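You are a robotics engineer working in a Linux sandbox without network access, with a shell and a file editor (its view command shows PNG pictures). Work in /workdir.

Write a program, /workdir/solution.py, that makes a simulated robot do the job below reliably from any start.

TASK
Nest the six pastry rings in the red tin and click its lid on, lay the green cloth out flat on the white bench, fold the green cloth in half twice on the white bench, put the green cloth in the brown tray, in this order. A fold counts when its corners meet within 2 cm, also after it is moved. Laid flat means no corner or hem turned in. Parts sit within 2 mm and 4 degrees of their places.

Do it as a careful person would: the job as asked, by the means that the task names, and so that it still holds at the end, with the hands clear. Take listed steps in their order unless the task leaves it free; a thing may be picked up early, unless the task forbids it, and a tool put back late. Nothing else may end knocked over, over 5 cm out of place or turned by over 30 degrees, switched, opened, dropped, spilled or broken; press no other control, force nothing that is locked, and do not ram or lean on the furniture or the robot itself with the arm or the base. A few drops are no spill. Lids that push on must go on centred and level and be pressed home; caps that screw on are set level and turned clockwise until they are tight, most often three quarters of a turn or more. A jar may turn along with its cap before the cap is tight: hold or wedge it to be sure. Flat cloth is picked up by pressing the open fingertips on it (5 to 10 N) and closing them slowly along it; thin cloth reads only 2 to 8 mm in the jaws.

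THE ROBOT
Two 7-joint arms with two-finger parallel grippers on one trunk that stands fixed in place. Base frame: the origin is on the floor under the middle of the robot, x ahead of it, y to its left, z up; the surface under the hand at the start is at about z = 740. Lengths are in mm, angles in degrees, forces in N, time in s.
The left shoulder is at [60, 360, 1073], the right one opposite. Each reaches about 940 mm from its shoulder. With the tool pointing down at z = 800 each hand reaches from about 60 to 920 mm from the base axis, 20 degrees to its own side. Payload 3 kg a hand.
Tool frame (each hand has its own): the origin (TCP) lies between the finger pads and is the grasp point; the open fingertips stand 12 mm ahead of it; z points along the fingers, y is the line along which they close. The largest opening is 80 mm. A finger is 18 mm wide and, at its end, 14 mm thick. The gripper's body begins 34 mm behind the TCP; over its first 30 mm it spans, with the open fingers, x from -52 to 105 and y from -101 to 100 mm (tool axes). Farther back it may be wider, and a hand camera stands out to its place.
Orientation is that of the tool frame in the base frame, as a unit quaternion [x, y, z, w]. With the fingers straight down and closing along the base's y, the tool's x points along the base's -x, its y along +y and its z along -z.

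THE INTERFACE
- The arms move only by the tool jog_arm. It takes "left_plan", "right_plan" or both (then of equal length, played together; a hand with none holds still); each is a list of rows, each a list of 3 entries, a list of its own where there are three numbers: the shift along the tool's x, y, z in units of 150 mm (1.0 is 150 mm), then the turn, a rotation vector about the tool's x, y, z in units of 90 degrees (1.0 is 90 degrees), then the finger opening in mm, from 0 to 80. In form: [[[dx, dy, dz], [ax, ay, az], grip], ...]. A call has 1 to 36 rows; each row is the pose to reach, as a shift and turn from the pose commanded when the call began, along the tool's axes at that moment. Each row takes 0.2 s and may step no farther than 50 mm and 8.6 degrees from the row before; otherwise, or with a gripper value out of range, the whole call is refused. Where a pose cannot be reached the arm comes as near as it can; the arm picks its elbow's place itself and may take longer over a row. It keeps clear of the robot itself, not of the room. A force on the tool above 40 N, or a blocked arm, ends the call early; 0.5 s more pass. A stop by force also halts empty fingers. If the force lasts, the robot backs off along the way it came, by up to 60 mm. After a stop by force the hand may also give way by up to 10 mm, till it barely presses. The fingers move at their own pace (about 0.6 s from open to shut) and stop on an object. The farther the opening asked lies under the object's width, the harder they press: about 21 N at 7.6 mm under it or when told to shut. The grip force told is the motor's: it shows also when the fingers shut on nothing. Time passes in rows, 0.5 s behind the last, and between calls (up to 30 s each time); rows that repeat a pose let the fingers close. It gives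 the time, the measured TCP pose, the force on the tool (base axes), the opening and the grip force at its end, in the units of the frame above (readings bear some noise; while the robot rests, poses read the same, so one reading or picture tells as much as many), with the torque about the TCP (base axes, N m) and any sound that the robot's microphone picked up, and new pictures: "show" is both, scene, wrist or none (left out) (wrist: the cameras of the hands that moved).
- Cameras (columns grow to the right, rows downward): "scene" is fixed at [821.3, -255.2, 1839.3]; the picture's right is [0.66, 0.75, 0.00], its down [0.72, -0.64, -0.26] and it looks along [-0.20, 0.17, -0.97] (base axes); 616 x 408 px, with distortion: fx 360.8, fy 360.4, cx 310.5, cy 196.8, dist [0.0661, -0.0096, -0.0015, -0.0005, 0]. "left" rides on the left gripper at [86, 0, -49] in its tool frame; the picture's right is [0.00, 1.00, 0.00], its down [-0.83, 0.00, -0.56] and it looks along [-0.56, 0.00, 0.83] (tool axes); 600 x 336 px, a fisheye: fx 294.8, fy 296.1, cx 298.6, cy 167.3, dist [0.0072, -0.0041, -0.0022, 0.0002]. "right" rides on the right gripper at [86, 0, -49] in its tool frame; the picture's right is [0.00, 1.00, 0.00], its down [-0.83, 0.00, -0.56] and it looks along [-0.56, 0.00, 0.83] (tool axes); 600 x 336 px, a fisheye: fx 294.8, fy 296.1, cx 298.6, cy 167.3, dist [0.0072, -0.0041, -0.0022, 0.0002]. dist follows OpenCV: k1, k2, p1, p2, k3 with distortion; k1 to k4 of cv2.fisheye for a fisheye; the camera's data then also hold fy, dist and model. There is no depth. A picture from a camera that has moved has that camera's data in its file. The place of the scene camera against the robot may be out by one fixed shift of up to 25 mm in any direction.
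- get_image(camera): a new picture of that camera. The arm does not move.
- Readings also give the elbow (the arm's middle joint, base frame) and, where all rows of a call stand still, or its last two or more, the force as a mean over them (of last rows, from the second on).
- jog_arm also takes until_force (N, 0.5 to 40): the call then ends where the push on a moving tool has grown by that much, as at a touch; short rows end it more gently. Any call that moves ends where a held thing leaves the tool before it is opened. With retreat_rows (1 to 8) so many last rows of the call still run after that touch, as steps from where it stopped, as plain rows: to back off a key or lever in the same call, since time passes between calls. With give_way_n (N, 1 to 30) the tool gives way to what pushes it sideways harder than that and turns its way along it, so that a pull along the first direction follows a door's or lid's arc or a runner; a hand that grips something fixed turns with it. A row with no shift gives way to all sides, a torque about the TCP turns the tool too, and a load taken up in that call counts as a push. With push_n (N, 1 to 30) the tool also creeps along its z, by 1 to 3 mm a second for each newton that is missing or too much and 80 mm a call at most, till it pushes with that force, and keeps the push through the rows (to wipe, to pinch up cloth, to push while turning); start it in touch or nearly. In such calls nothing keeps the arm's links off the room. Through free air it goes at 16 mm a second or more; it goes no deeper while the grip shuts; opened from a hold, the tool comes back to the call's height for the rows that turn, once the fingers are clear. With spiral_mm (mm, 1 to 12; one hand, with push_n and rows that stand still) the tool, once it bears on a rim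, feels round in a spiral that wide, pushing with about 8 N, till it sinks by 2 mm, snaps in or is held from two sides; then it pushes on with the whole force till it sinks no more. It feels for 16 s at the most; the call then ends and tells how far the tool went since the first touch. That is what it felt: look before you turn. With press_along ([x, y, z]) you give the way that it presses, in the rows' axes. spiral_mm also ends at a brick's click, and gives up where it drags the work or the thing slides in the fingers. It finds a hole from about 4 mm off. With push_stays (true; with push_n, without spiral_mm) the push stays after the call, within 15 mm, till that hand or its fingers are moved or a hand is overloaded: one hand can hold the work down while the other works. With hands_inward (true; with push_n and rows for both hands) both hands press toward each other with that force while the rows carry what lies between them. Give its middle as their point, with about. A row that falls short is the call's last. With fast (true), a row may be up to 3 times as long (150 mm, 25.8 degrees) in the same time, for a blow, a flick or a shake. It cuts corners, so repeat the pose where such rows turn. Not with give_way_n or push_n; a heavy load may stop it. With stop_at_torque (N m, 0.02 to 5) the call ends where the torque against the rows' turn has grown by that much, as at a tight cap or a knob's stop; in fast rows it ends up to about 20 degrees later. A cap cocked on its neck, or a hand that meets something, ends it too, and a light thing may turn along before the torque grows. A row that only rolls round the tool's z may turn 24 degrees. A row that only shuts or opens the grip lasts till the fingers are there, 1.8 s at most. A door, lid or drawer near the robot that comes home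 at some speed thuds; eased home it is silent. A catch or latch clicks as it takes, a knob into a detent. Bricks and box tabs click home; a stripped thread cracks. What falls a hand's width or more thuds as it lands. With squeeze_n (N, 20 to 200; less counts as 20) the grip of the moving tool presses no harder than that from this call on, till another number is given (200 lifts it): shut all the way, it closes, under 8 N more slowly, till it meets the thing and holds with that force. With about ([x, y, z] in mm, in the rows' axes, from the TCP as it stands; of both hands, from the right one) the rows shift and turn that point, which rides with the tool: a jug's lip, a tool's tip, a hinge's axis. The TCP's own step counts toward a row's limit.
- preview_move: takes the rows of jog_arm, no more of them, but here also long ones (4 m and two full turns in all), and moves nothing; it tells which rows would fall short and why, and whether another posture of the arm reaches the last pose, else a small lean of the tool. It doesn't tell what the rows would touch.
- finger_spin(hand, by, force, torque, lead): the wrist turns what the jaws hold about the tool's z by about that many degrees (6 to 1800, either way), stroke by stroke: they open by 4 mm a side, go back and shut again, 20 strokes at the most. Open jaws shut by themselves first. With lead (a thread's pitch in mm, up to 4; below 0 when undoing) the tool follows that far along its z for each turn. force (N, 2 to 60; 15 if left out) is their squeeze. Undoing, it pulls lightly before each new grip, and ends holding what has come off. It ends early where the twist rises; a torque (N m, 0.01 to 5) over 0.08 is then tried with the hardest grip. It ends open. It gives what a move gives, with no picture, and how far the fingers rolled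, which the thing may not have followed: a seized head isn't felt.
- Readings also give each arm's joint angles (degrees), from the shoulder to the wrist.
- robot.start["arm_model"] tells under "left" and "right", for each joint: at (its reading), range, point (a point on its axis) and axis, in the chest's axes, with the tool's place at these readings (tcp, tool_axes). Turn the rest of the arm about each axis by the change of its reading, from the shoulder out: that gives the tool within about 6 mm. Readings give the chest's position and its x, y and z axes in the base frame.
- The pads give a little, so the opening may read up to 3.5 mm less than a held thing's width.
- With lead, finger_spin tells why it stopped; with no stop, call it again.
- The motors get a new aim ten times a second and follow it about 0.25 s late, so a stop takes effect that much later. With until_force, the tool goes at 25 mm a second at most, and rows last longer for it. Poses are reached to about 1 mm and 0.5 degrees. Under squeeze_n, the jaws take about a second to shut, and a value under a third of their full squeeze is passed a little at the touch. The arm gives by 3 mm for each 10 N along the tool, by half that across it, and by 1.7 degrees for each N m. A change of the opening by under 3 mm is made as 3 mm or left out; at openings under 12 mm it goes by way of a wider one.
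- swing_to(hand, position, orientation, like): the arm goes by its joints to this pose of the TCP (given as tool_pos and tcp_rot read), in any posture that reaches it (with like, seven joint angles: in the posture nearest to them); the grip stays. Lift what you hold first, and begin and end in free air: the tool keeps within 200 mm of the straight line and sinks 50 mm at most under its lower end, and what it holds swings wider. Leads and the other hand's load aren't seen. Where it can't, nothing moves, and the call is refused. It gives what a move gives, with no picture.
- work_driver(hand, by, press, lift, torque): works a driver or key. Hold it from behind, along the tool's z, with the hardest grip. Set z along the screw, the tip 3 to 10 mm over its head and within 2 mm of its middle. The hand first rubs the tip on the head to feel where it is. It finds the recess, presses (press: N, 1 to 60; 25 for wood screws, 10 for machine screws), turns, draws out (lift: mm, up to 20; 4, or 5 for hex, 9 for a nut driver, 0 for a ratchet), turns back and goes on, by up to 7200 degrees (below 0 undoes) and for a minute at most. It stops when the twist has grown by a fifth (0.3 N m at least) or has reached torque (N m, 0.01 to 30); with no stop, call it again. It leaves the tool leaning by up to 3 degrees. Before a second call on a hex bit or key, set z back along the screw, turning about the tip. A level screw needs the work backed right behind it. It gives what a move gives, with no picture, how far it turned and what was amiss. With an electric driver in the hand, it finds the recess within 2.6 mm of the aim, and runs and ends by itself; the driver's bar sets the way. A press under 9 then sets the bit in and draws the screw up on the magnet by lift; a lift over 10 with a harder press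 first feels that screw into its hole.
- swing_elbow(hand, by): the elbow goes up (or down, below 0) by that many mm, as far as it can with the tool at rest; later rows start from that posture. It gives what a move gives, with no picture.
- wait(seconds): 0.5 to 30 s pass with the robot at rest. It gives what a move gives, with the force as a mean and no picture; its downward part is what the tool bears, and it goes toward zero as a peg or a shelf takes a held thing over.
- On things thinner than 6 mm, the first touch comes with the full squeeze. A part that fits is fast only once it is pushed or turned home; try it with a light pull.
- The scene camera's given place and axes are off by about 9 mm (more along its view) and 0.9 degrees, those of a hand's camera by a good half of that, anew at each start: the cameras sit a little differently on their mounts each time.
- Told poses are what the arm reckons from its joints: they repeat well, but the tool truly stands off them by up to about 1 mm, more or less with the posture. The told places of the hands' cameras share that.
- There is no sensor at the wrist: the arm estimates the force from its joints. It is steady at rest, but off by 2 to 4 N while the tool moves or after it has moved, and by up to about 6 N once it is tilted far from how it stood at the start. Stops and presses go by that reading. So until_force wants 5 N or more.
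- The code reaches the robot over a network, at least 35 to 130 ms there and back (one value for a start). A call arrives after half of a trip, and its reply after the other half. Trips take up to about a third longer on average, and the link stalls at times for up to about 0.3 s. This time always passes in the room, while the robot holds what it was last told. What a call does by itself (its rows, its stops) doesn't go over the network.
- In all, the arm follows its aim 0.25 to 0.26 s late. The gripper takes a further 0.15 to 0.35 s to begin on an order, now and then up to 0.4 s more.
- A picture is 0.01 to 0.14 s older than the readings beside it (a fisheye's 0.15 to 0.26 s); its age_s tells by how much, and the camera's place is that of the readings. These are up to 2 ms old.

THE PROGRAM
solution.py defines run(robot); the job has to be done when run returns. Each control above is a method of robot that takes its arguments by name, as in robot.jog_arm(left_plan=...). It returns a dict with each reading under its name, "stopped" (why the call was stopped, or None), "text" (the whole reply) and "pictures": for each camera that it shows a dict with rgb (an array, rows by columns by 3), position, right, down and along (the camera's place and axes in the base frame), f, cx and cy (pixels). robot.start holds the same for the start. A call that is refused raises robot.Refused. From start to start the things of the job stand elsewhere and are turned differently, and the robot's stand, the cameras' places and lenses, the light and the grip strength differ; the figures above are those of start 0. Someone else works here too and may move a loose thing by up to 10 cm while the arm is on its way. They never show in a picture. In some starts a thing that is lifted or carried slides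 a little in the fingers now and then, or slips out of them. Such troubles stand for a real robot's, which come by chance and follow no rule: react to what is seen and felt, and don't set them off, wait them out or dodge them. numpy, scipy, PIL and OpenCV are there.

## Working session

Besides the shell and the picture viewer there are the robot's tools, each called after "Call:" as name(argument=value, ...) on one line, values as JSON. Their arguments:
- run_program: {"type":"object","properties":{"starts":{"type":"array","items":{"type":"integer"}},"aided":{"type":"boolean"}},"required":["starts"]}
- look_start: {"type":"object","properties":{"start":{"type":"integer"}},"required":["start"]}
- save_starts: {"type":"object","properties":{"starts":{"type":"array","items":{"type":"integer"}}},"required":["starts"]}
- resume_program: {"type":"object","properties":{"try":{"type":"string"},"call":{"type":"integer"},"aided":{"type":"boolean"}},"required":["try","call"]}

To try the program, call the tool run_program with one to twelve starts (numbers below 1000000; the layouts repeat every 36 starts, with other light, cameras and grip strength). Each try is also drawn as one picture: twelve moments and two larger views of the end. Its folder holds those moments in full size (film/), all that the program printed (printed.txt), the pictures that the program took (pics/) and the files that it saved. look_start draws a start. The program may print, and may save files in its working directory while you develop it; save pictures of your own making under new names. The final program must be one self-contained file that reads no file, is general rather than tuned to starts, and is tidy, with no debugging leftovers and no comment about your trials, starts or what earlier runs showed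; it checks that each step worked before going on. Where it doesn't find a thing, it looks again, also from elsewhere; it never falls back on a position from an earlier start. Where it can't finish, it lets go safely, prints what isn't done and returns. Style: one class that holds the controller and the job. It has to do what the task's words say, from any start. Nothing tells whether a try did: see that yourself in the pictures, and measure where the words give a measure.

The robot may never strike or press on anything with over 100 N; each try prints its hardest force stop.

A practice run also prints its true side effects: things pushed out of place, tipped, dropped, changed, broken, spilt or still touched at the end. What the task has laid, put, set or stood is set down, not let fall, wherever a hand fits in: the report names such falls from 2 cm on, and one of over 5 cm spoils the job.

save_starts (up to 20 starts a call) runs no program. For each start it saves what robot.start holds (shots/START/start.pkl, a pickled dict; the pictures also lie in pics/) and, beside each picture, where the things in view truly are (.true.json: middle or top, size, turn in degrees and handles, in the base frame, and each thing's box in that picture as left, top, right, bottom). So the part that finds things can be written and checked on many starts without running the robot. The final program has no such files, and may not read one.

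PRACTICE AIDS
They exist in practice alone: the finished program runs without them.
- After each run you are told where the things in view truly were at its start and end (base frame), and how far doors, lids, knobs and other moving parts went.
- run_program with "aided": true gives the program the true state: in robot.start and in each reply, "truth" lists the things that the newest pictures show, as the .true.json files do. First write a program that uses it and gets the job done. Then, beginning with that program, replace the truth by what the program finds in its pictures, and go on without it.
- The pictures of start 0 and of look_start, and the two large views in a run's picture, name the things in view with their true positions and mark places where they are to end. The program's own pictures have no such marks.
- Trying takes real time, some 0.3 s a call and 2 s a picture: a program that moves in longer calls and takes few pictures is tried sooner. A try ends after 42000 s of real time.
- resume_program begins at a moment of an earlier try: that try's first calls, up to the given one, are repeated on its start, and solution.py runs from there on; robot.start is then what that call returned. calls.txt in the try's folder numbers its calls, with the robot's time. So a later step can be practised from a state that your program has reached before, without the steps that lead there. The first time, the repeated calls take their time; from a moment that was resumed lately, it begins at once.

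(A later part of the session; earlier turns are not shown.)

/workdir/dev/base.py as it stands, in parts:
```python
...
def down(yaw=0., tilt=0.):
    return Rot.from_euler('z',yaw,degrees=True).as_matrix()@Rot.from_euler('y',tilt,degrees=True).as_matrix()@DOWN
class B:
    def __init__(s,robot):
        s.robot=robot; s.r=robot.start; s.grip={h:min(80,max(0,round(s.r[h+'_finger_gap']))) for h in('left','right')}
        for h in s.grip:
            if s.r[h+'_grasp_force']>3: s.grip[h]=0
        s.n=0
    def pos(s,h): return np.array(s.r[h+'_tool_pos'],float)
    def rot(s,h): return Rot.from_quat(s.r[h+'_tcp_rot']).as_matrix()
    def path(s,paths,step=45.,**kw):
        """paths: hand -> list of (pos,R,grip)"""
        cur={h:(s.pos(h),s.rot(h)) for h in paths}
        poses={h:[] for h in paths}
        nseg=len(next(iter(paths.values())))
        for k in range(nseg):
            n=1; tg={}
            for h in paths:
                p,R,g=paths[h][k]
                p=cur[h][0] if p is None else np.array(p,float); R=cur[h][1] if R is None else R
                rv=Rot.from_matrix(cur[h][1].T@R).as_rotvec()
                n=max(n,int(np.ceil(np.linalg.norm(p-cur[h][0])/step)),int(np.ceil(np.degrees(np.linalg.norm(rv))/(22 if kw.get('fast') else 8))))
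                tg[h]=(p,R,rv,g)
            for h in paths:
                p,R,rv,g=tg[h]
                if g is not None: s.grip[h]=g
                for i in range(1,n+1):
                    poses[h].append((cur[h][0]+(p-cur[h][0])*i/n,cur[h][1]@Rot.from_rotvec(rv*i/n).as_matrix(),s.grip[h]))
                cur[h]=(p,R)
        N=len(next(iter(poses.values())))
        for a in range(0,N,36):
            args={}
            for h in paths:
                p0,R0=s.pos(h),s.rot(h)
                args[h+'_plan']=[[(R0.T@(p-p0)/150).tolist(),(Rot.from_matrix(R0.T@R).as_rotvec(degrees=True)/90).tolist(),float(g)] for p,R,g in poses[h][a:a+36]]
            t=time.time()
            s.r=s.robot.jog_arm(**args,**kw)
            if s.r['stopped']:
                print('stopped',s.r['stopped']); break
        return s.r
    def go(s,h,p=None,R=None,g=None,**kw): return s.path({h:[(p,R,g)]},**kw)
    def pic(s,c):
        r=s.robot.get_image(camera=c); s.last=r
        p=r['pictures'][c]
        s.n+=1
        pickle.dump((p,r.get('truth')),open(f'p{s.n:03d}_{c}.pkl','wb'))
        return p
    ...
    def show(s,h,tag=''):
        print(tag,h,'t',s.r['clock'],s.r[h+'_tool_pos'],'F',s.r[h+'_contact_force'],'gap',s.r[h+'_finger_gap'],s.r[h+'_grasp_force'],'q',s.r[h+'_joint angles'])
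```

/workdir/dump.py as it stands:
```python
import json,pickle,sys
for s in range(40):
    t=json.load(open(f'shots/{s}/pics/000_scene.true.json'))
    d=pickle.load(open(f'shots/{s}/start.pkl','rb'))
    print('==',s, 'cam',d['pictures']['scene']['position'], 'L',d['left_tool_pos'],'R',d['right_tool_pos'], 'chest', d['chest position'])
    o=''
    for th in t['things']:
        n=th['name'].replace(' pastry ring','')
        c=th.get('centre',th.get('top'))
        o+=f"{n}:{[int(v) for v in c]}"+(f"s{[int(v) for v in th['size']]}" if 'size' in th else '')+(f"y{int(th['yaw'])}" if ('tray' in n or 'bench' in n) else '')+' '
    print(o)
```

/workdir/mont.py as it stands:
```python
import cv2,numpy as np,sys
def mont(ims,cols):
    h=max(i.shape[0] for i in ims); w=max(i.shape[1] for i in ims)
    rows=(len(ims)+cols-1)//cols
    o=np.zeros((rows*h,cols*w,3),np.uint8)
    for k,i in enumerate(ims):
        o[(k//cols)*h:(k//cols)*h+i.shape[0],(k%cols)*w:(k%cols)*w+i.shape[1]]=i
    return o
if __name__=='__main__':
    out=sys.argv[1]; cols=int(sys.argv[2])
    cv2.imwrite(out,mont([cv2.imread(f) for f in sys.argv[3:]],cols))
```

View /workdir/view/a.png

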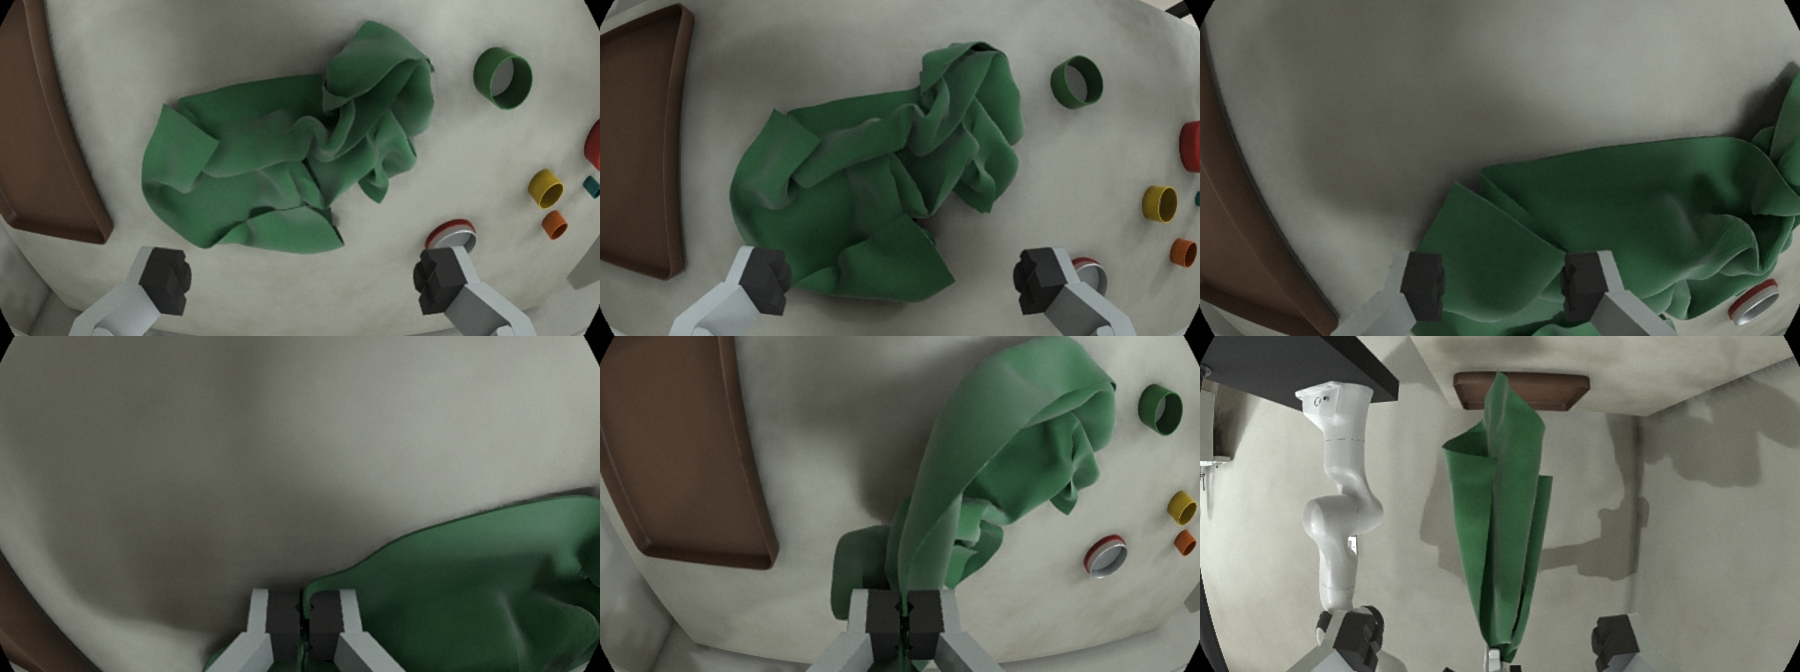

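View /workdir/view/b.png

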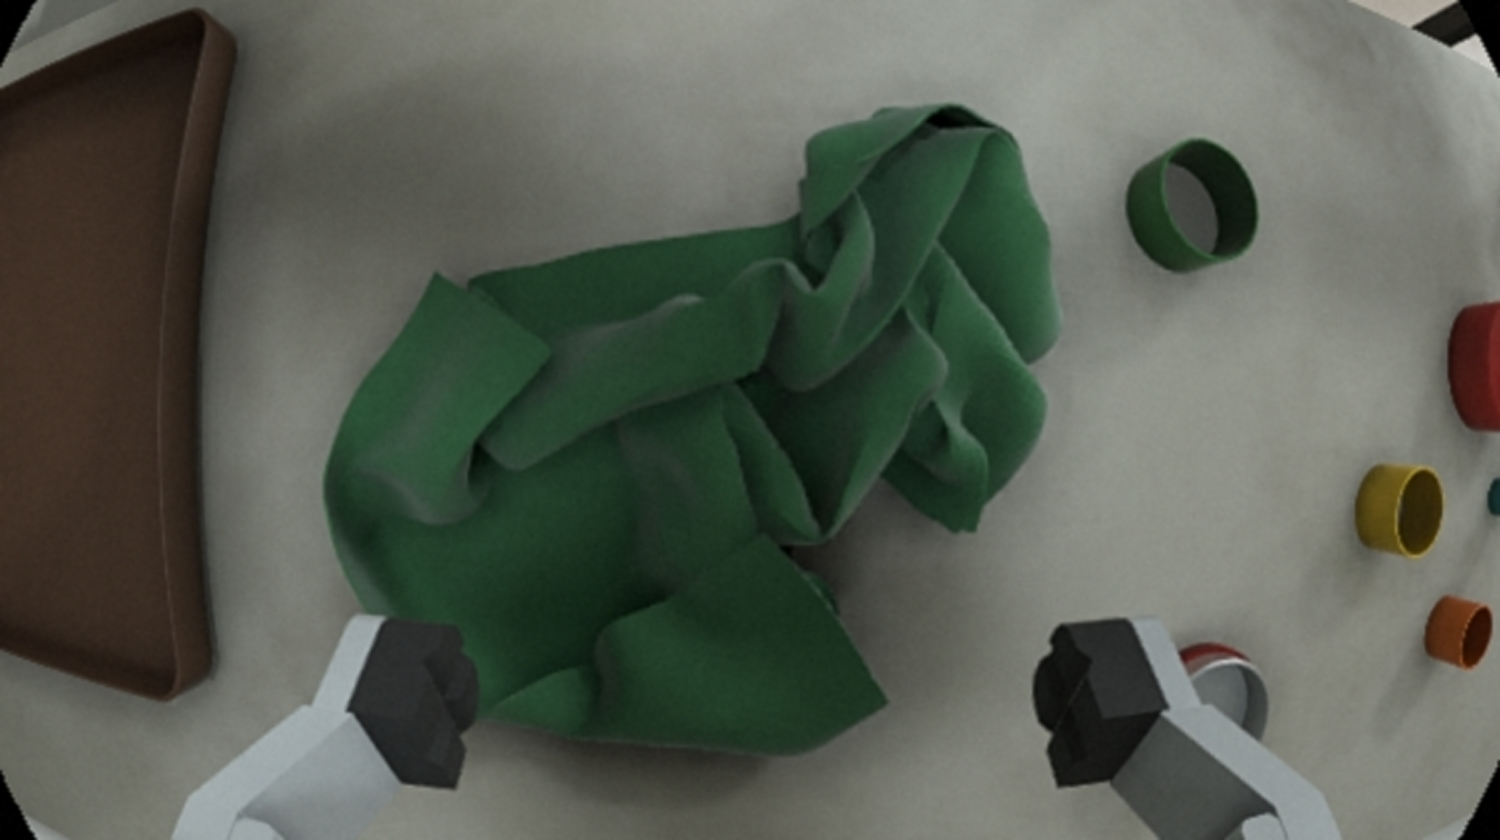

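```bash
cd /workdir
cat > dev/e2.py <<'E'
def run(robot):
    b=B(robot); t0=time.time(); h='left'
    T={t['name']:t for t in robot.start['truth']}
    c=lambda n:np.array(T[n]['centre'])
    tin=c('red tin')
    for p,yaw,tilt in [([480,280,1080],0,20),([560,300,950],-90,10),([520,280,950],-170,0),([560,280,950],70,10)]:
        b.go(h,p,down(0,tilt)@Rot.from_euler('z',-yaw,degrees=True).as_matrix() if yaw==0 else down(yaw,tilt)); b.show(h); b.pic(h)
    for n in ['teal','pink','orange','yellow','green','purple']:
        t=T[n+' pastry ring']; p=c(n+' pastry ring'); d=t['size'][0]
        b.go(h,[p[0],p[1],835],down(0),80); b.pic(h)
        b.path({h:[([p[0],p[1],810],None,d+12),([p[0],p[1],773],None,None)]}); b.pic(h)
        b.path({h:[(None,None,0)]},squeeze_n=20); b.show(h,n); b.pic(h)
        b.path({h:[([p[0],p[1],835],None,None),([tin[0],tin[1],835],down(0),None)]}); b.pic(h)
        b.go(h,[tin[0],tin[1],810],down(0)); b.pic(h)
        b.go(h,[tin[0],tin[1],770],down(0),until_force=6); b.show(h,'down'); b.pic(h)
        b.path({h:[(None,None,d+10)]})
        b.go(h,[tin[0],tin[1],835]); b.pic(h); print(time.time()-t0)
    p=c('red tin lid')
    b.go(h,[p[0],p[1],850],down(0),60); b.pic(h)
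    b.go(h,[p[0],p[1],787],down(0),60); b.pic(h)
    b.path({h:[(None,None,0)]},squeeze_n=40); b.show(h,'lid'); b.pic(h)
    b.path({h:[([p[0],p[1],850],None,None),([tin[0],tin[1],850],down(0),None)]}); b.pic(h)
    b.go(h,[tin[0],tin[1],825],down(0)); b.pic(h)
    b.go(h,[tin[0],tin[1],785],down(0),until_force=6); b.show(h,'down'); b.pic(h)
    b.path({h:[(None,None,None)]*10},push_n=28); b.show(h,'press'); print(b.r['text'])
    b.path({h:[(None,None,60)]})
    b.go(h,[tin[0],tin[1],850]); b.pic(h); print(time.time()-t0)
E
cat dev/base.py dev/e2.py > solution.py
```

```text
(no output)
```

Call:
run_program(starts=[5,1,3,6], aided=true)

```text
start 5: the program ran to its end; ended at 101 s after 114 calls; force stops 0; side effects: none; picture: runs/004_start5/film.png
truly, at the start (base frame, mm): red tin middle [686.0, 162.0, 750.0], turned -125.0 degrees; purple pastry ring middle [553.0, 509.0, 755.0], turned -86.0 degrees; green pastry ring middle [464.0, 144.0, 755.0], turned -155.0 degrees; yellow pastry ring middle [595.0, 280.0, 755.0], turned -42.0 degrees; orange pastry ring middle [669.0, 356.0, 755.0], turned 99.0 degrees; pink pastry ring middle [409.0, 461.0, 755.0], turned 69.0 degrees; teal pastry ring middle [597.0, 408.0, 755.0], turned 66.0 degrees; red tin lid middle [521.0, 382.0, 764.0], turned -179.0 degrees; green cloth middle [550.0, -39.0, 758.0], its own corners [[471.0, 78.0, 741.0], [584.0, 30.0, 741.0], [589.0, -35.0, 779.0], [497.0, -157.0, 754.0]], 26% lying open; white bench top [660.0, -10.0, 740.0], turned -90.0 degrees; shift tray top [520.0, -410.0, 744.0], turned -90.0 degrees; brown tray middle [520.0, -410.0, 755.0], turned -90.0 degrees
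truly, at the end (base frame, mm): red tin middle [686.0, 162.0, 750.0], turned -125.0 degrees; purple pastry ring middle [553.0, 509.0, 755.0], turned -86.0 degrees; green pastry ring middle [592.0, 181.0, 755.0], turned 37.0 degrees; yellow pastry ring middle [595.0, 280.0, 755.0], turned -42.0 degrees; orange pastry ring middle [669.0, 356.0, 755.0], turned 99.0 degrees; pink pastry ring middle [409.0, 461.0, 755.0], turned 69.0 degrees; teal pastry ring middle [597.0, 408.0, 755.0], turned 66.0 degrees; red tin lid middle [521.0, 382.0, 764.0], turned -179.0 degrees; green cloth middle [550.0, -39.0, 758.0], its own corners [[471.0, 78.0, 741.0], [584.0, 30.0, 741.0], [589.0, -35.0, 779.0], [497.0, -157.0, 754.0]], 26% lying open; white bench top [660.0, -10.0, 740.0], turned -90.0 degrees; shift tray top [520.0, -410.0, 744.0], turned -90.0 degrees; brown tray middle [520.0, -410.0, 755.0], turned -90.0 degrees
109.4, -98.6, -90.8, 125.5, -93.3, 88.9, -208.6]
down left t 33.5 [564.8, 279.2, 846.2] F [-0.6, -1.6, 0.6] gap 0.0 0.0 q [105.8, -97.9, -91.3, 128.8, -93.2, 88.7, -208.5]
45.135496854782104
orange left t 43.6 [681.1, 179.5, 832.3] F [-1.0, -1.0, 1.3] gap 0.0 30.5 q [133.0, -98.4, -89.4, 100.7, -94.6, 87.0, -208.6]
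down left t 46.4 [679.1, 189.8, 832.3] F [-0.1, -1.1, 1.2] gap 0.0 30.3 q [131.4, -98.2, -89.7, 101.8, -94.5, 86.8, -208.6]
60.99104928970337
yellow left t 57.6 [608.4, 258.9, 814.8] F [1.1, -1.5, 1.1] gap 0.0 32.6 q [113.8, -98.7, -93.8, 119.6, -96.3, 86.0, -208.8]
down left t 60.6 [594.5, 278.4, 834.9] F [-1.1, -1.7, 0.1] gap 0.0 32.9 q [110.4, -88.2, -95.7, 123.3, -88.8, 79.3, -209.0]
80.22883081436157
green left t 70.7 [463.8, 143.7, 773.2] F [-0.6, -1.2, 1.4] gap 50.2 20.5 q [121.0, -82.7, -106.5, 137.5, -96.7, 68.2, -185.4]
down left t 74.2 [505.6, 147.9, 834.7] F [-0.8, -1.6, 0.8] gap 50.2 20.6 q [121.2, -81.8, -97.7, 132.8, -87.6, 74.2, -208.7]
103.07587122917175
purple left t 83.3 [510.1, 151.8, 835.3] F [-0.6, -0.8, 1.4] gap 0.0 0.0 q [120.7, -83.3, -97.2, 132.3, -88.4, 75.6, -209.0]
down left t 86.1 [511.1, 155.5, 836.2] F [-1.0, -0.3, 2.1] gap 0.0 0.1 q [120.1, -83.2, -97.1, 132.5, -88.2, 75.5, -208.9]
120.67123603820801
lid left t 92.4 [514.8, 156.1, 836.4] F [-1.7, -1.6, 0.6] gap 0.0 31.1 q [120.5, -83.0, -97.1, 131.9, -88.1, 75.6, -208.6]
down left t 95.3 [515.5, 159.2, 836.4] F [-1.1, -1.7, 1.1] gap 0.0 30.5 q [120.0, -82.9, -97.1, 132.0, -88.1, 75.5, -209.0]
press left t 98.0 [515.4, 154.5, 785.3] F [-0.8, -1.9, 1.7] gap 0.0 31.4 q [122.5, -84.3, -103.7, 130.1, -93.2, 71.4, -208.1]
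clock: 98.0
left_tool_pos: [515.4, 154.5, 785.3]
left_tcp_rot: [-0.641, 0.767, -0.032, -0.025]
left_contact_force: [-0.8, -1.9, 1.7]
left_mean force: [-0.82, -1.64, 1.78]
left_torque: [0.22, -0.07, 0.21]
left_finger_gap: 0.0
left_grasp_force: 31.4
left_joint angles: [122.5, -84.3, -103.7, 130.1, -93.2, 71.4, -208.1]
left_elbow: [297.9, 583.8, 1085.0]
right_tool_pos: [591.6, -177.6, 1024.9]
right_tcp_rot: [0.0, 1.0, 0.0, 0.0]
right_contact_force: [0.7, -2.0, -0.6]
right_mean force: [0.64, -2.0, -0.64]
right_torque: [0.13, 0.0, 0.13]
right_finger_gap: 80.0
right_grasp_force: 0.0
right_joint angles: [14.1, 5.1, 4.9, 119.2, -0.5, 55.6, 19.3]
right_elbow: [165.2, -326.0, 1380.1]
left joints allow a turn about the tool's z of: [0.0, -320.0]
chest position: [0.2, 0.0, 1073.1]
chest axes: [[1.0, 0.0, 0.0], [0.0, 1.0, 0.0], [0.0, 0.0, 1.0]]
137.25059986114502

start 1: the program ran to its end; ended at 85 s after 114 calls; force stops 0; side effects: none; picture: runs/004_start1/film.png
truly, at the start (base frame, mm): red tin middle [543.0, 410.0, 750.0], turned 8.0 degrees; purple pastry ring middle [760.0, 409.0, 755.0], turned 100.0 degrees; green pastry ring middle [421.0, 362.0, 755.0], turned 22.0 degrees; yellow pastry ring middle [361.0, 105.0, 755.0], turned 134.0 degrees; orange pastry ring middle [459.0, 464.0, 755.0], turned -160.0 degrees; pink pastry ring middle [665.0, 227.0, 755.0], turned -110.0 degrees; teal pastry ring middle [630.0, 283.0, 755.0], turned -17.0 degrees; red tin lid middle [593.0, 184.0, 764.0], turned 89.0 degrees; green cloth middle [646.0, -40.0, 761.0], its own corners [[577.0, 75.0, 741.0], [681.0, 11.0, 741.0], [690.0, -53.0, 761.0], [586.0, -133.0, 741.0]], 22% lying open; white bench top [660.0, -10.0, 740.0], turned -90.0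 degrees; shift tray top [520.0, -410.0, 744.0], turned -90.0 degrees; brown tray middle [520.0, -410.0, 755.0], turned -90.0 degrees
truly, at the end (base frame, mm): red tin middle [543.0, 410.0, 750.0], turned 8.0 degrees; purple pastry ring middle [760.0, 409.0, 755.0], turned 100.0 degrees; green pastry ring middle [421.0, 362.0, 755.0], turned 22.0 degrees; yellow pastry ring middle [441.0, 202.0, 762.0], turned 120.0 degrees; orange pastry ring middle [459.0, 464.0, 755.0], turned -160.0 degrees; pink pastry ring middle [665.0, 227.0, 755.0], turned -110.0 degrees; teal pastry ring middle [630.0, 283.0, 755.0], turned -17.0 degrees; red tin lid middle [593.0, 184.0, 764.0], turned 89.0 degrees; green cloth middle [646.0, -40.0, 761.0], its own corners [[577.0, 75.0, 741.0], [681.0, 11.0, 741.0], [690.0, -53.0, 761.0], [586.0, -133.0, 741.0]], 22% lying open; shift tray top [520.0, -410.0, 744.0], turned -90.0 degrees; brown tray middle [520.0, -410.0, 755.0], turned -90.0 degrees
, -85.8, 122.8, -89.9, 92.5, -208.9]
down left t 29.7 [613.3, 249.0, 866.8] F [-0.4, 0.2, 1.7] gap 0.0 27.9 q [116.2, -98.4, -87.2, 118.3, -91.8, 91.4, -208.7]
42.847214221954346
orange left t 37.0 [594.3, 275.0, 861.3] F [-0.7, 0.6, 1.0] gap 0.0 12.8 q [110.5, -98.0, -88.6, 123.0, -92.0, 90.8, -208.6]
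down left t 39.6 [581.7, 288.8, 859.3] F [-0.7, -1.2, 1.0] gap 0.0 12.9 q [107.1, -98.8, -88.8, 125.8, -92.6, 91.4, -208.7]
58.55531287193298
yellow left t 47.1 [360.3, 104.9, 774.0] F [-1.6, 0.3, 2.1] gap 42.8 17.2 q [123.5, -81.4, -107.8, 148.9, -101.4, 67.7, -168.6]
down left t 50.6 [407.5, 182.0, 835.0] F [-2.2, 0.6, 0.7] gap 42.8 17.6 q [107.4, -81.4, -97.0, 150.8, -90.1, 74.9, -208.8]
80.81960344314575
green left t 58.6 [407.4, 183.7, 835.0] F [-0.4, -2.0, 1.5] gap 0.0 25.7 q [107.3, -81.2, -96.9, 150.9, -90.0, 75.0, -208.9]
down left t 61.0 [409.0, 186.9, 835.2] F [-0.9, -0.3, 1.1] gap 0.0 25.6 q [107.4, -76.2, -97.3, 151.0, -87.7, 70.5, -209.0]
95.59715151786804
purple left t 69.3 [416.6, 191.7, 836.3] F [-0.2, -0.8, -0.3] gap 0.0 22.0 q [106.8, -76.5, -97.1, 150.4, -88.1, 70.8, -208.9]
down left t 71.7 [419.2, 193.0, 837.5] F [-2.0, 0.3, -0.1] gap 0.0 21.9 q [106.7, -76.4, -97.0, 150.3, -88.4, 70.6, -208.6]
112.36306428909302
lid left t 77.8 [421.7, 195.7, 837.5] F [-0.8, -0.3, 0.4] gap 0.0 28.3 q [106.4, -76.3, -97.0, 150.1, -88.3, 70.5, -209.1]
down left t 80.1 [428.1, 195.7, 838.7] F [-2.2, -0.3, -0.1] gap 0.0 27.9 q [106.8, -76.2, -96.9, 149.1, -87.9, 70.6, -209.1]
press left t 82.7 [428.2, 191.9, 796.0] F [-0.2, 1.7, 14.4] gap 0.0 28.5 q [110.3, -76.6, -104.2, 147.3, -94.1, 67.0, -207.3]
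clock: 82.7
left_tool_pos: [428.2, 191.9, 796.0]
left_tcp_rot: [-0.616, 0.787, -0.031, -0.019]
left_contact_force: [-0.2, 1.7, 14.4]
left_mean force: [-0.5, 0.33, 3.86]
left_torque: [0.28, 0.06, 0.01]
left_finger_gap: 0.0
left_grasp_force: 28.5
left_joint angles: [110.3, -76.6, -104.2, 147.3, -94.1, 67.0, -207.3]
left_elbow: [243.1, 625.0, 1125.9]
right_tool_pos: [480.4, -67.8, 1024.4]
right_tcp_rot: [0.001, 1.0, 0.0, 0.0]
right_contact_force: [0.1, -0.5, -1.5]
right_mean force: [-0.04, -0.55, -1.42]
right_torque: [0.06, 0.06, -0.15]
right_finger_gap: 80.1
right_grasp_force: 0.0
right_joint angles: [30.5, -2.9, 4.2, 129.4, 0.3, 53.5, 34.6]
right_elbow: [113.9, -321.0, 1393.1]
left joints allow a turn about the tool's z of: [0.0, -320.0]
chest position: [-0.4, 0.3, 1073.0]
chest axes: [[1.0, 0.0, 0.0002], [0.0, 1.0, 0.0], [-0.0002, 0.0, 1.0]]
131.76540398597717

start 3: the program ran to its end; ended at 87 s after 114 calls; force stops 0; side effects: none; picture: runs/004_start3/film.png
truly, at the start (base frame, mm): red tin middle [410.0, 461.0, 750.0], turned -104.0 degrees; purple pastry ring middle [531.0, 240.0, 755.0], turned -14.0 degrees; green pastry ring middle [449.0, 291.0, 755.0], turned -79.0 degrees; yellow pastry ring middle [682.0, 118.0, 755.0], turned 57.0 degrees; orange pastry ring middle [556.0, 416.0, 755.0], turned -167.0 degrees; pink pastry ring middle [541.0, 111.0, 755.0], turned -13.0 degrees; teal pastry ring middle [413.0, 180.0, 755.0], turned -114.0 degrees; red tin lid middle [680.0, 442.0, 764.0], turned -102.0 degrees; green cloth middle [624.0, -99.0, 760.0], its own corners [[585.0, 38.0, 741.0], [671.0, -35.0, 741.0], [664.0, -166.0, 780.0], [544.0, -212.0, 741.0]], 30% lying open; white bench top [660.0, -60.0, 740.0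], turned -90.0 degrees; shift tray top [520.0, -460.0, 744.0], turned -90.0 degrees
truly, at the end (base frame, mm): red tin middle [410.0, 461.0, 750.0], turned -104.0 degrees; purple pastry ring middle [528.0, 238.0, 755.0], turned -13.0 degrees; green pastry ring middle [449.0, 291.0, 755.0], turned -79.0 degrees; yellow pastry ring middle [682.0, 118.0, 755.0], turned 57.0 degrees; orange pastry ring middle [556.0, 416.0, 755.0], turned -167.0 degrees; pink pastry ring middle [539.0, 116.0, 755.0], turned -14.0 degrees; teal pastry ring middle [413.0, 222.0, 755.0], turned -127.0 degrees; red tin lid middle [680.0, 442.0, 764.0], turned -102.0 degrees; green cloth middle [624.0, -99.0, 760.0], its own corners [[585.0, 38.0, 741.0], [671.0, -35.0, 741.0], [664.0, -166.0, 780.0], [544.0, -212.0, 741.0]], 30% lying open; white bench top [660.0, -60.0, 740.0], turned -90.0 degrees; shift tray top [520.0, -460.0, 744.0], turned -90.0 degrees
2.7, -106.5, 121.2, -88.0, 66.0, -207.9]
down left t 30.3 [539.1, 116.2, 835.7] F [0.4, 0.8, -1.5] gap 29.4 17.8 q [127.5, -91.2, -94.8, 123.8, -89.5, 80.8, -208.8]
49.32147693634033
orange left t 37.4 [536.7, 132.1, 834.8] F [-0.2, -0.3, -2.3] gap 0.0 3.7 q [124.2, -98.8, -92.3, 125.8, -94.7, 87.3, -208.9]
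down left t 40.1 [535.7, 142.5, 834.6] F [-0.6, 0.8, -1.1] gap 0.0 3.4 q [123.1, -90.2, -95.3, 126.9, -90.1, 80.2, -208.6]
64.64475989341736
yellow left t 47.7 [540.7, 148.8, 834.3] F [-0.1, -0.3, -2.0] gap 0.0 0.0 q [122.1, -98.6, -92.4, 126.6, -95.4, 87.8, -208.8]
down left t 50.3 [550.2, 146.0, 834.4] F [1.4, 0.5, -2.6] gap 0.0 0.0 q [123.9, -91.5, -94.7, 124.6, -91.0, 81.6, -208.6]
79.68901896476746
green left t 58.5 [528.9, 176.1, 829.9] F [0.8, -0.8, -1.2] gap 0.3 0.0 q [116.9, -98.5, -93.4, 130.5, -96.1, 88.0, -208.9]
down left t 61.2 [516.2, 196.9, 831.0] F [0.6, 1.1, -0.3] gap 0.3 0.0 q [112.9, -91.2, -95.7, 134.2, -92.7, 81.6, -208.6]
94.8591136932373
purple left t 69.5 [517.6, 205.7, 831.1] F [0.8, 0.7, -2.0] gap 0.0 13.5 q [111.7, -89.9, -96.1, 134.5, -92.0, 80.5, -208.6]
down left t 72.1 [518.6, 207.0, 832.1] F [0.2, -0.5, -1.5] gap 0.0 13.5 q [112.1, -85.4, -97.2, 134.4, -89.4, 76.5, -208.8]
111.29061150550842
lid left t 78.0 [517.9, 211.3, 832.2] F [0.6, -0.4, -2.0] gap 0.0 22.3 q [111.8, -82.3, -97.9, 134.9, -88.1, 73.9, -208.7]
down left t 80.7 [518.8, 212.6, 832.2] F [0.1, 0.2, -1.6] gap 0.0 22.5 q [111.2, -86.1, -96.9, 134.8, -90.1, 77.4, -208.8]
press left t 83.3 [518.7, 205.6, 782.4] F [-3.5, 0.3, 20.1] gap 0.0 22.6 q [113.8, -87.1, -103.5, 132.8, -95.4, 73.1, -207.9]
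clock: 83.3
left_tool_pos: [518.7, 205.6, 782.4]
left_tcp_rot: [-0.678, 0.733, -0.037, -0.029]
left_contact_force: [-3.5, 0.3, 20.1]
left_mean force: [-0.17, -0.1, 3.28]
left_torque: [0.26, 0.33, 0.22]
left_finger_gap: 0.0
left_grasp_force: 22.6
left_joint angles: [113.8, -87.1, -103.5, 132.8, -95.4, 73.1, -207.9]
left_elbow: [261.0, 617.1, 1068.9]
right_tool_pos: [530.5, -100.1, 1094.3]
right_tcp_rot: [0.0, 1.0, 0.0, 0.0]
right_contact_force: [-1.2, 0.6, -0.7]
right_mean force: [-1.07, 0.53, -0.97]
right_torque: [0.01, -0.15, -0.25]
right_finger_gap: 79.9
right_grasp_force: 0.1
right_joint angles: [21.8, -2.6, 7.0, 118.2, 0.4, 64.4, 28.6]
right_elbow: [119.0, -325.9, 1392.0]
left joints allow a turn about the tool's z of: [0.0, -320.0]
chest position: [-0.5, -0.2, 1073.1]
chest axes: [[1.0, 0.0, 0.0005], [0.0, 1.0, 0.0001], [-0.0005, -0.0001, 1.0]]
129.88933849334717

start 6: the program ran to its end; ended at 83 s after 114 calls; force stops 0; side effects: none; picture: runs/004_start6/film.png
truly, at the start (base frame, mm): red tin middle [672.0, 134.0, 750.0], turned -134.0 degrees; purple pastry ring middle [611.0, 544.0, 755.0], turned -5.0 degrees; green pastry ring middle [472.0, 236.0, 755.0], turned -32.0 degrees; yellow pastry ring middle [631.0, 272.0, 755.0], turned 177.0 degrees; orange pastry ring middle [777.0, 387.0, 755.0], turned -29.0 degrees; pink pastry ring middle [488.0, 307.0, 755.0], turned 127.0 degrees; teal pastry ring middle [574.0, 192.0, 755.0], turned 37.0 degrees; red tin lid middle [449.0, 451.0, 764.0], turned 127.0 degrees; green cloth middle [611.0, -49.0, 761.0], its own corners [[536.0, 66.0, 741.0], [646.0, 12.0, 741.0], [668.0, -41.0, 770.0], [602.0, -147.0, 772.0]], 21% lying open; white bench top [710.0, -10.0, 740.0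], turned -90.0 degrees; shift tray top [570.0, -410.0, 744.0], turned -90.0 degrees; brown tray middle [570.0, -410.0, 755.0], turned -90.0 degrees
truly, at the end (base frame, mm): red tin middle [672.0, 134.0, 750.0], turned -134.0 degrees; purple pastry ring middle [611.0, 544.0, 755.0], turned -5.0 degrees; green pastry ring middle [500.0, 231.0, 755.0], turned -41.0 degrees; yellow pastry ring middle [631.0, 272.0, 755.0], turned 177.0 degrees; orange pastry ring middle [777.0, 387.0, 755.0], turned -29.0 degrees; pink pastry ring middle [488.0, 307.0, 755.0], turned 127.0 degrees; teal pastry ring middle [579.0, 188.0, 755.0], turned 33.0 degrees; red tin lid middle [449.0, 451.0, 764.0], turned 127.0 degrees; green cloth middle [611.0, -49.0, 761.0], its own corners [[536.0, 66.0, 741.0], [646.0, 12.0, 741.0], [668.0, -41.0, 770.0], [602.0, -147.0, 772.0]], 21% lying open; white bench top [710.0, -10.0, 740.0], turned -90.0 degrees; shift tray top [570.0, -410.0, 744.0], turned -90.0 degrees; brown tray middle [570.0, -410.0, 755.0], turned -90.0 degrees
ap 0.0 20.4 q [112.5, -98.6, -93.8, 127.4, -94.7, 86.6, -208.7]
down left t 29.5 [542.8, 239.8, 827.5] F [0.7, -1.3, 1.9] gap 0.0 21.1 q [109.0, -91.8, -96.0, 131.1, -91.4, 81.3, -208.8]
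46.32055735588074
orange left t 36.8 [631.5, 170.6, 832.5] F [2.3, -1.3, 3.6] gap 0.0 22.3 q [128.4, -98.2, -90.7, 110.7, -94.6, 87.2, -208.6]
down left t 39.2 [633.8, 174.2, 832.6] F [3.1, -0.8, 3.2] gap 0.0 22.0 q [128.1, -98.1, -90.7, 110.4, -94.5, 87.1, -208.6]
61.494845390319824
yellow left t 46.0 [649.6, 161.7, 832.9] F [1.4, -0.9, 0.9] gap 0.0 0.1 q [131.6, -94.4, -92.4, 106.3, -91.5, 83.8, -208.8]
down left t 48.4 [645.8, 173.4, 833.2] F [2.5, -0.3, 1.8] gap 0.0 0.0 q [129.6, -98.7, -90.0, 108.1, -95.3, 87.8, -208.6]
75.96591186523438
green left t 55.8 [471.1, 236.2, 772.1] F [2.3, -0.9, 2.0] gap 49.8 18.8 q [105.5, -82.4, -107.1, 141.7, -96.3, 67.9, -199.7]
down left t 58.8 [490.7, 226.9, 835.2] F [1.0, -2.1, 1.9] gap 49.8 18.7 q [106.2, -83.8, -97.0, 140.2, -88.9, 75.8, -208.9]
95.83859491348267
purple left t 67.5 [526.3, 209.4, 835.9] F [1.2, -2.2, 0.9] gap 0.0 0.1 q [112.5, -86.7, -96.1, 133.1, -89.6, 78.6, -208.5]
down left t 69.9 [526.3, 211.0, 835.8] F [1.4, -1.4, 1.7] gap 0.0 0.1 q [112.1, -88.7, -95.6, 133.2, -90.7, 80.3, -208.6]
113.65065360069275
lid left t 75.7 [537.5, 206.8, 835.5] F [1.3, -1.1, 1.6] gap 0.0 19.8 q [114.4, -84.1, -97.0, 131.0, -87.9, 76.3, -208.6]
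down left t 78.5 [533.6, 214.8, 836.8] F [3.9, -0.1, 2.9] gap 0.0 19.3 q [112.2, -90.1, -95.0, 132.2, -91.6, 82.0, -208.9]
press left t 81.1 [533.6, 210.2, 783.7] F [0.7, -1.6, 2.6] gap 0.0 19.6 q [114.0, -91.2, -101.7, 130.4, -96.8, 77.4, -208.5]
clock: 81.1
left_tool_pos: [533.6, 210.2, 783.7]
left_tcp_rot: [-0.686, 0.726, -0.032, -0.026]
left_contact_force: [0.7, -1.6, 2.6]
left_mean force: [3.14, -1.13, 1.53]
left_torque: [0.09, 0.11, 0.0]
left_finger_gap: 0.0
left_grasp_force: 19.6
left_joint angles: [114.0, -91.2, -101.7, 130.4, -96.8, 77.4, -208.5]
left_elbow: [261.9, 615.9, 1050.0]
right_tool_pos: [594.1, -253.5, 1077.2]
right_tcp_rot: [0.0, 1.0, 0.0, 0.001]
right_contact_force: [0.7, -1.1, 0.5]
right_mean force: [0.48, -1.15, 0.7]
right_torque: [0.13, 0.06, 0.04]
right_finger_gap: 80.0
right_grasp_force: 0.1
right_joint angles: [6.5, -0.8, 4.8, 118.5, 0.1, 62.2, 11.3]
right_elbow: [137.0, -344.1, 1390.0]
left joints allow a turn about the tool's z of: [0.0, -320.0]
chest position: [-0.0, -0.1, 1073.0]
chest axes: [[1.0, 0.0, 0.0], [0.0, 1.0, 0.0], [0.0, 0.0, 1.0]]
131.89442944526672
```

```bash
cd /workdir; ls runs
```

```text
003_start5
004_start1
004_start3
004_start5
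004_start6
```

```bash
cd /workdir
cat > dev/kin.py <<'E'
import numpy as np
from scipy.spatial.transform import Rotation as Rot
def axis_turn(a, t):
    K=np.array([[0,-a[2],a[1]],[a[2],0,-a[0]],[-a[1],a[0],0]])
    return np.eye(3)+np.sin(t)*K+(1-np.cos(t))*K@K
class Kin:
    def __init__(s,start,h):
        m=start['arm_model'][h]
        s.at=np.array(m['at']); s.lo,s.hi=np.array(m['range']).T
        c=np.array(start['chest position'])
        s.pt=np.array(m['point'])+c; s.ax=np.array(m['axis']); s.ax/=np.linalg.norm(s.ax,axis=1)[:,None]
        s.tcp=np.array(m['tcp'])+c; s.R=np.array(m['tool_axes']).T
    def fk(s,q):
        R=np.eye(3); t=np.zeros(3); P=[];A=[]
        for p,a,d in zip(s.pt,s.ax,np.radians(q-s.at)):
            P.append(R@p+t); A.append(R@a)
            M=axis_turn(a,d); t=t+R@(p-M@p); R=R@M
        return R@s.tcp+t,R@s.R,np.array(P),np.array(A)
    def ik(s,p,R,q,n=60,margin=4):
        q=np.array(q,float)
        for i in range(n):
            tp,tR,P,A=s.fk(q)
            e=np.r_[(p-tp)/300,Rot.from_matrix(R@tR.T).as_rotvec()]
            if np.abs(e).max()<5e-4: break
            J=np.vstack([np.cross(A,tp-P).T/300,A.T])
            dq=J.T@np.linalg.solve(J@J.T+2e-3*np.eye(6),e)
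            dq*=min(1,0.3/np.abs(dq).max())
            q=np.clip(q+np.degrees(dq),s.lo+margin,s.hi-margin)
        return q,np.linalg.norm(e[:3])*300,np.degrees(np.linalg.norm(e[3:]))
E
cat > dev/t1.py <<'E'
import sys; sys.path.insert(0,'dev')
from kin import *; from base import down
import pickle
st=pickle.load(open('shots/5/start.pkl','rb'))
k=Kin(st,'left'); print(k.fk(np.array([113.8,-87.1,-103.5,132.8,-95.4,73.1,-207.9]))[0], '518.7, 205.6, 782.4')
kr=Kin(st,'right'); print(kr.fk(np.array([22.4, 29.3, 3.0, 135.1, -6.7, 15.5, 31.5]))[0], '506.1, -139.2, 754.0')
for r in (200,220,250,280,320,400,600,780,800,830,862):
    o=''
    for tilt in (-30,-20,-10,0,10,20,30):
        q,ep,er=k.ik(np.array([60+r,360,773.]),down(0,-tilt),k.at,200)
        o+=f' | {tilt}: {ep:.0f} q2 {q[1]:.0f} q4 {q[3]:.0f} q6 {q[5]:.0f}'
    print(r,o)
E
python3 dev/t1.py
```

```text
[519.48842168 205.97358934 782.5346781 ] 518.7, 205.6, 782.4
[ 506.30165769 -139.00403565  754.28463693] 506.1, -139.2, 754.0
200  | -30: 0 q2 8 q4 169 q6 33 | -20: 66 q2 3 q4 170 q6 21 | -10: 151 q2 -4 q4 170 q6 10 | 0: 394 q2 -95 q4 170 q6 77 | 10: 376 q2 -95 q4 170 q6 128 | 20: 162 q2 -3 q4 170 q6 13 | 30: 175 q2 -61 q4 170 q6 36
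220  | -30: 0 q2 9 q4 166 q6 35 | -20: 27 q2 6 q4 170 q6 22 | -10: 101 q2 2 q4 170 q6 9 | 0: 31 q2 -26 q4 170 q6 -24 | 10: 418 q2 -95 q4 170 q6 69 | 20: 169 q2 -2 q4 170 q6 17 | 30: 115 q2 -59 q4 170 q6 41
250  | -30: 0 q2 12 q4 161 q6 38 | -20: 0 q2 8 q4 168 q6 24 | -10: 40 q2 6 q4 170 q6 10 | 0: 34 q2 12 q4 170 q6 -7 | 10: 150 q2 9 q4 170 q6 -24 | 20: 81 q2 24 q4 170 q6 -29 | 30: 71 q2 34 q4 170 q6 -29
280  | -30: 0 q2 14 q4 156 q6 40 | -20: 0 q2 11 q4 162 q6 27 | -10: 0 q2 9 q4 169 q6 12 | 0: 43 q2 10 q4 170 q6 -4 | 10: 87 q2 14 q4 170 q6 -22 | 20: 53 q2 24 q4 170 q6 -29 | 30: 59 q2 32 q4 170 q6 -29
320  | -30: 0 q2 18 q4 148 q6 44 | -20: 0 q2 14 q4 156 q6 31 | -10: 0 q2 12 q4 162 q6 16 | 0: 0 q2 12 q4 167 q6 0 | 10: 17 q2 16 q4 170 q6 -18 | 20: 17 q2 24 q4 170 q6 -29 | 30: 58 q2 31 q4 170 q6 -29
400  | -30: 0 q2 25 q4 133 q6 51 | -20: 0 q2 21 q4 141 q6 38 | -10: 0 q2 19 q4 148 q6 24 | 0: 0 q2 18 q4 154 q6 8 | 10: 0 q2 20 q4 159 q6 -8 | 20: 0 q2 24 q4 162 q6 -26 | 30: 59 q2 30 q4 164 q6 -29
600  | -30: 0 q2 51 q4 84 q6 75 | -20: 0 q2 44 q4 96 q6 59 | -10: 0 q2 40 q4 106 q6 44 | 0: 0 q2 37 q4 115 q6 29 | 10: 0 q2 36 q4 121 q6 13 | 20: 0 q2 36 q4 126 q6 -3 | 30: 0 q2 39 q4 129 q6 -19
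780  | -30: 78 q2 88 q4 14 q6 104 | -20: 46 q2 87 q4 16 q6 95 | -10: 14 q2 86 q4 18 q6 85 | 0: 0 q2 68 q4 55 q6 57 | 10: 0 q2 61 q4 71 q6 38 | 20: 0 q2 58 q4 81 q6 21 | 30: 0 q2 57 q4 87 q6 5
800  | -30: 93 q2 88 q4 13 q6 104 | -20: 63 q2 88 q4 15 q6 95 | -10: 32 q2 87 q4 17 q6 85 | 0: 0 q2 79 q4 34 q6 67 | 10: 0 q2 66 q4 62 q6 43 | 20: 0 q2 62 q4 74 q6 25 | 30: 0 q2 61 q4 81 q6 9
830  | -30: 116 q2 88 q4 12 q6 102 | -20: 87 q2 88 q4 14 q6 94 | -10: 57 q2 87 q4 16 q6 84 | 0: 27 q2 87 q4 19 q6 73 | 10: 0 q2 78 q4 38 q6 54 | 20: 0 q2 69 q4 60 q6 32 | 30: 0 q2 66 q4 69 q6 15
862  | -30: 138 q2 89 q4 12 q6 100 | -20: 113 q2 88 q4 13 q6 93 | -10: 84 q2 88 q4 15 q6 84 | 0: 55 q2 88 q4 17 q6 73 | 10: 29 q2 88 q4 20 q6 61 | 20: 2 q2 86 q4 27 q6 47 | 30: 0 q2 75 q4 52 q6 23
```

```bash
cd /workdir; python3 - <<'E'
import json,numpy as np
ok=[]
for s in range(36):
    t=json.load(open(f'shots/{s}/pics/000_scene.true.json'))['things']
    d={th['name']:np.hypot(th['centre'][0]-60,th['centre'][1]-360) for th in t if 'ring' in th['name'] or 'tin' in th['name']}
    if min(d.values())>325 and max(d.values())<785: ok.append(s)
    else: print(s,{k[:11]:int(v) for k,v in d.items() if v<325 or v>785})
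print(ok)
E
sed -i 's/\[(\[480,280,1080\],0,20).*\]:/[([480,280,1080],0,20),([560,300,950],-90,10),([520,280,950],0,0),([560,280,950],80,10),([560,280,950],0,0)]:/; s/print(b.r\[.text.\])//; s/; print(time.time()-t0)//; s/b.show(h); //' dev/e2.py
python3 - <<'E'
import re
s=open('/workdir/dev/base.py').read()
s=s.replace("""        print(tag,h,'t',s.r['clock'],s.r[h+'_tool_pos'],'F',s.r[h+'_contact_force'],'gap',s.r[h+'_finger_gap'],s.r[h+'_grasp_force'],'q',s.r[h+'_joint angles'])""","""        log(tag,h,'t',s.r['clock'],s.r[h+'_tool_pos'],'F',s.r[h+'_contact_force'],'gap',s.r[h+'_finger_gap'],s.r[h+'_grasp_force'],'q',s.r[h+'_joint angles'])""")
s=s.replace("print('stopped',s.r['stopped'])","log('stopped',s.r['stopped'][:90])")
s=s.replace("class B:","def log(*a):\n    with open('log.txt','a') as f: print(*a,file=f)\nclass B:")
s=s.replace("pickle.dump((p,r.get('truth'))","pickle.dump((p,r.get('truth'),{k:v for k,v in s.r.items() if k not in('pictures','truth')})")
open('/workdir/dev/base.py','w').write(s)
s=open('/workdir/dev/e2.py').read()
s=s.replace("b.show(h,'press'); ","b.show(h,'press'); log(b.r['text'])")
s+="    log(time.time()-t0)\n"
open('/workdir/dev/e2.py','w').write(s)
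E
cat dev/base.py dev/e2.py > solution.py
```

```text
0 {'red tin lid': 822}
7 {'red tin lid': 818}
8 {'green pastr': 316, 'yellow past': 313}
9 {'red tin': 862}
11 {'red tin lid': 795}
12 {'yellow past': 817}
13 {'pink pastry': 220}
14 {'red tin lid': 854}
18 {'yellow past': 299, 'orange past': 280}
21 {'red tin': 827}
25 {'red tin': 323}
26 {'green pastr': 324, 'pink pastry': 274}
29 {'green pastr': 275, 'pink pastry': 315}
30 {'red tin lid': 812}
32 {'teal pastry': 809, 'red tin lid': 785}
34 {'red tin': 795, 'pink pastry': 788}
[1, 2, 3, 4, 5, 6, 10, 15, 16, 17, 19, 20, 22, 23, 24, 27, 28, 31, 33, 35]
```

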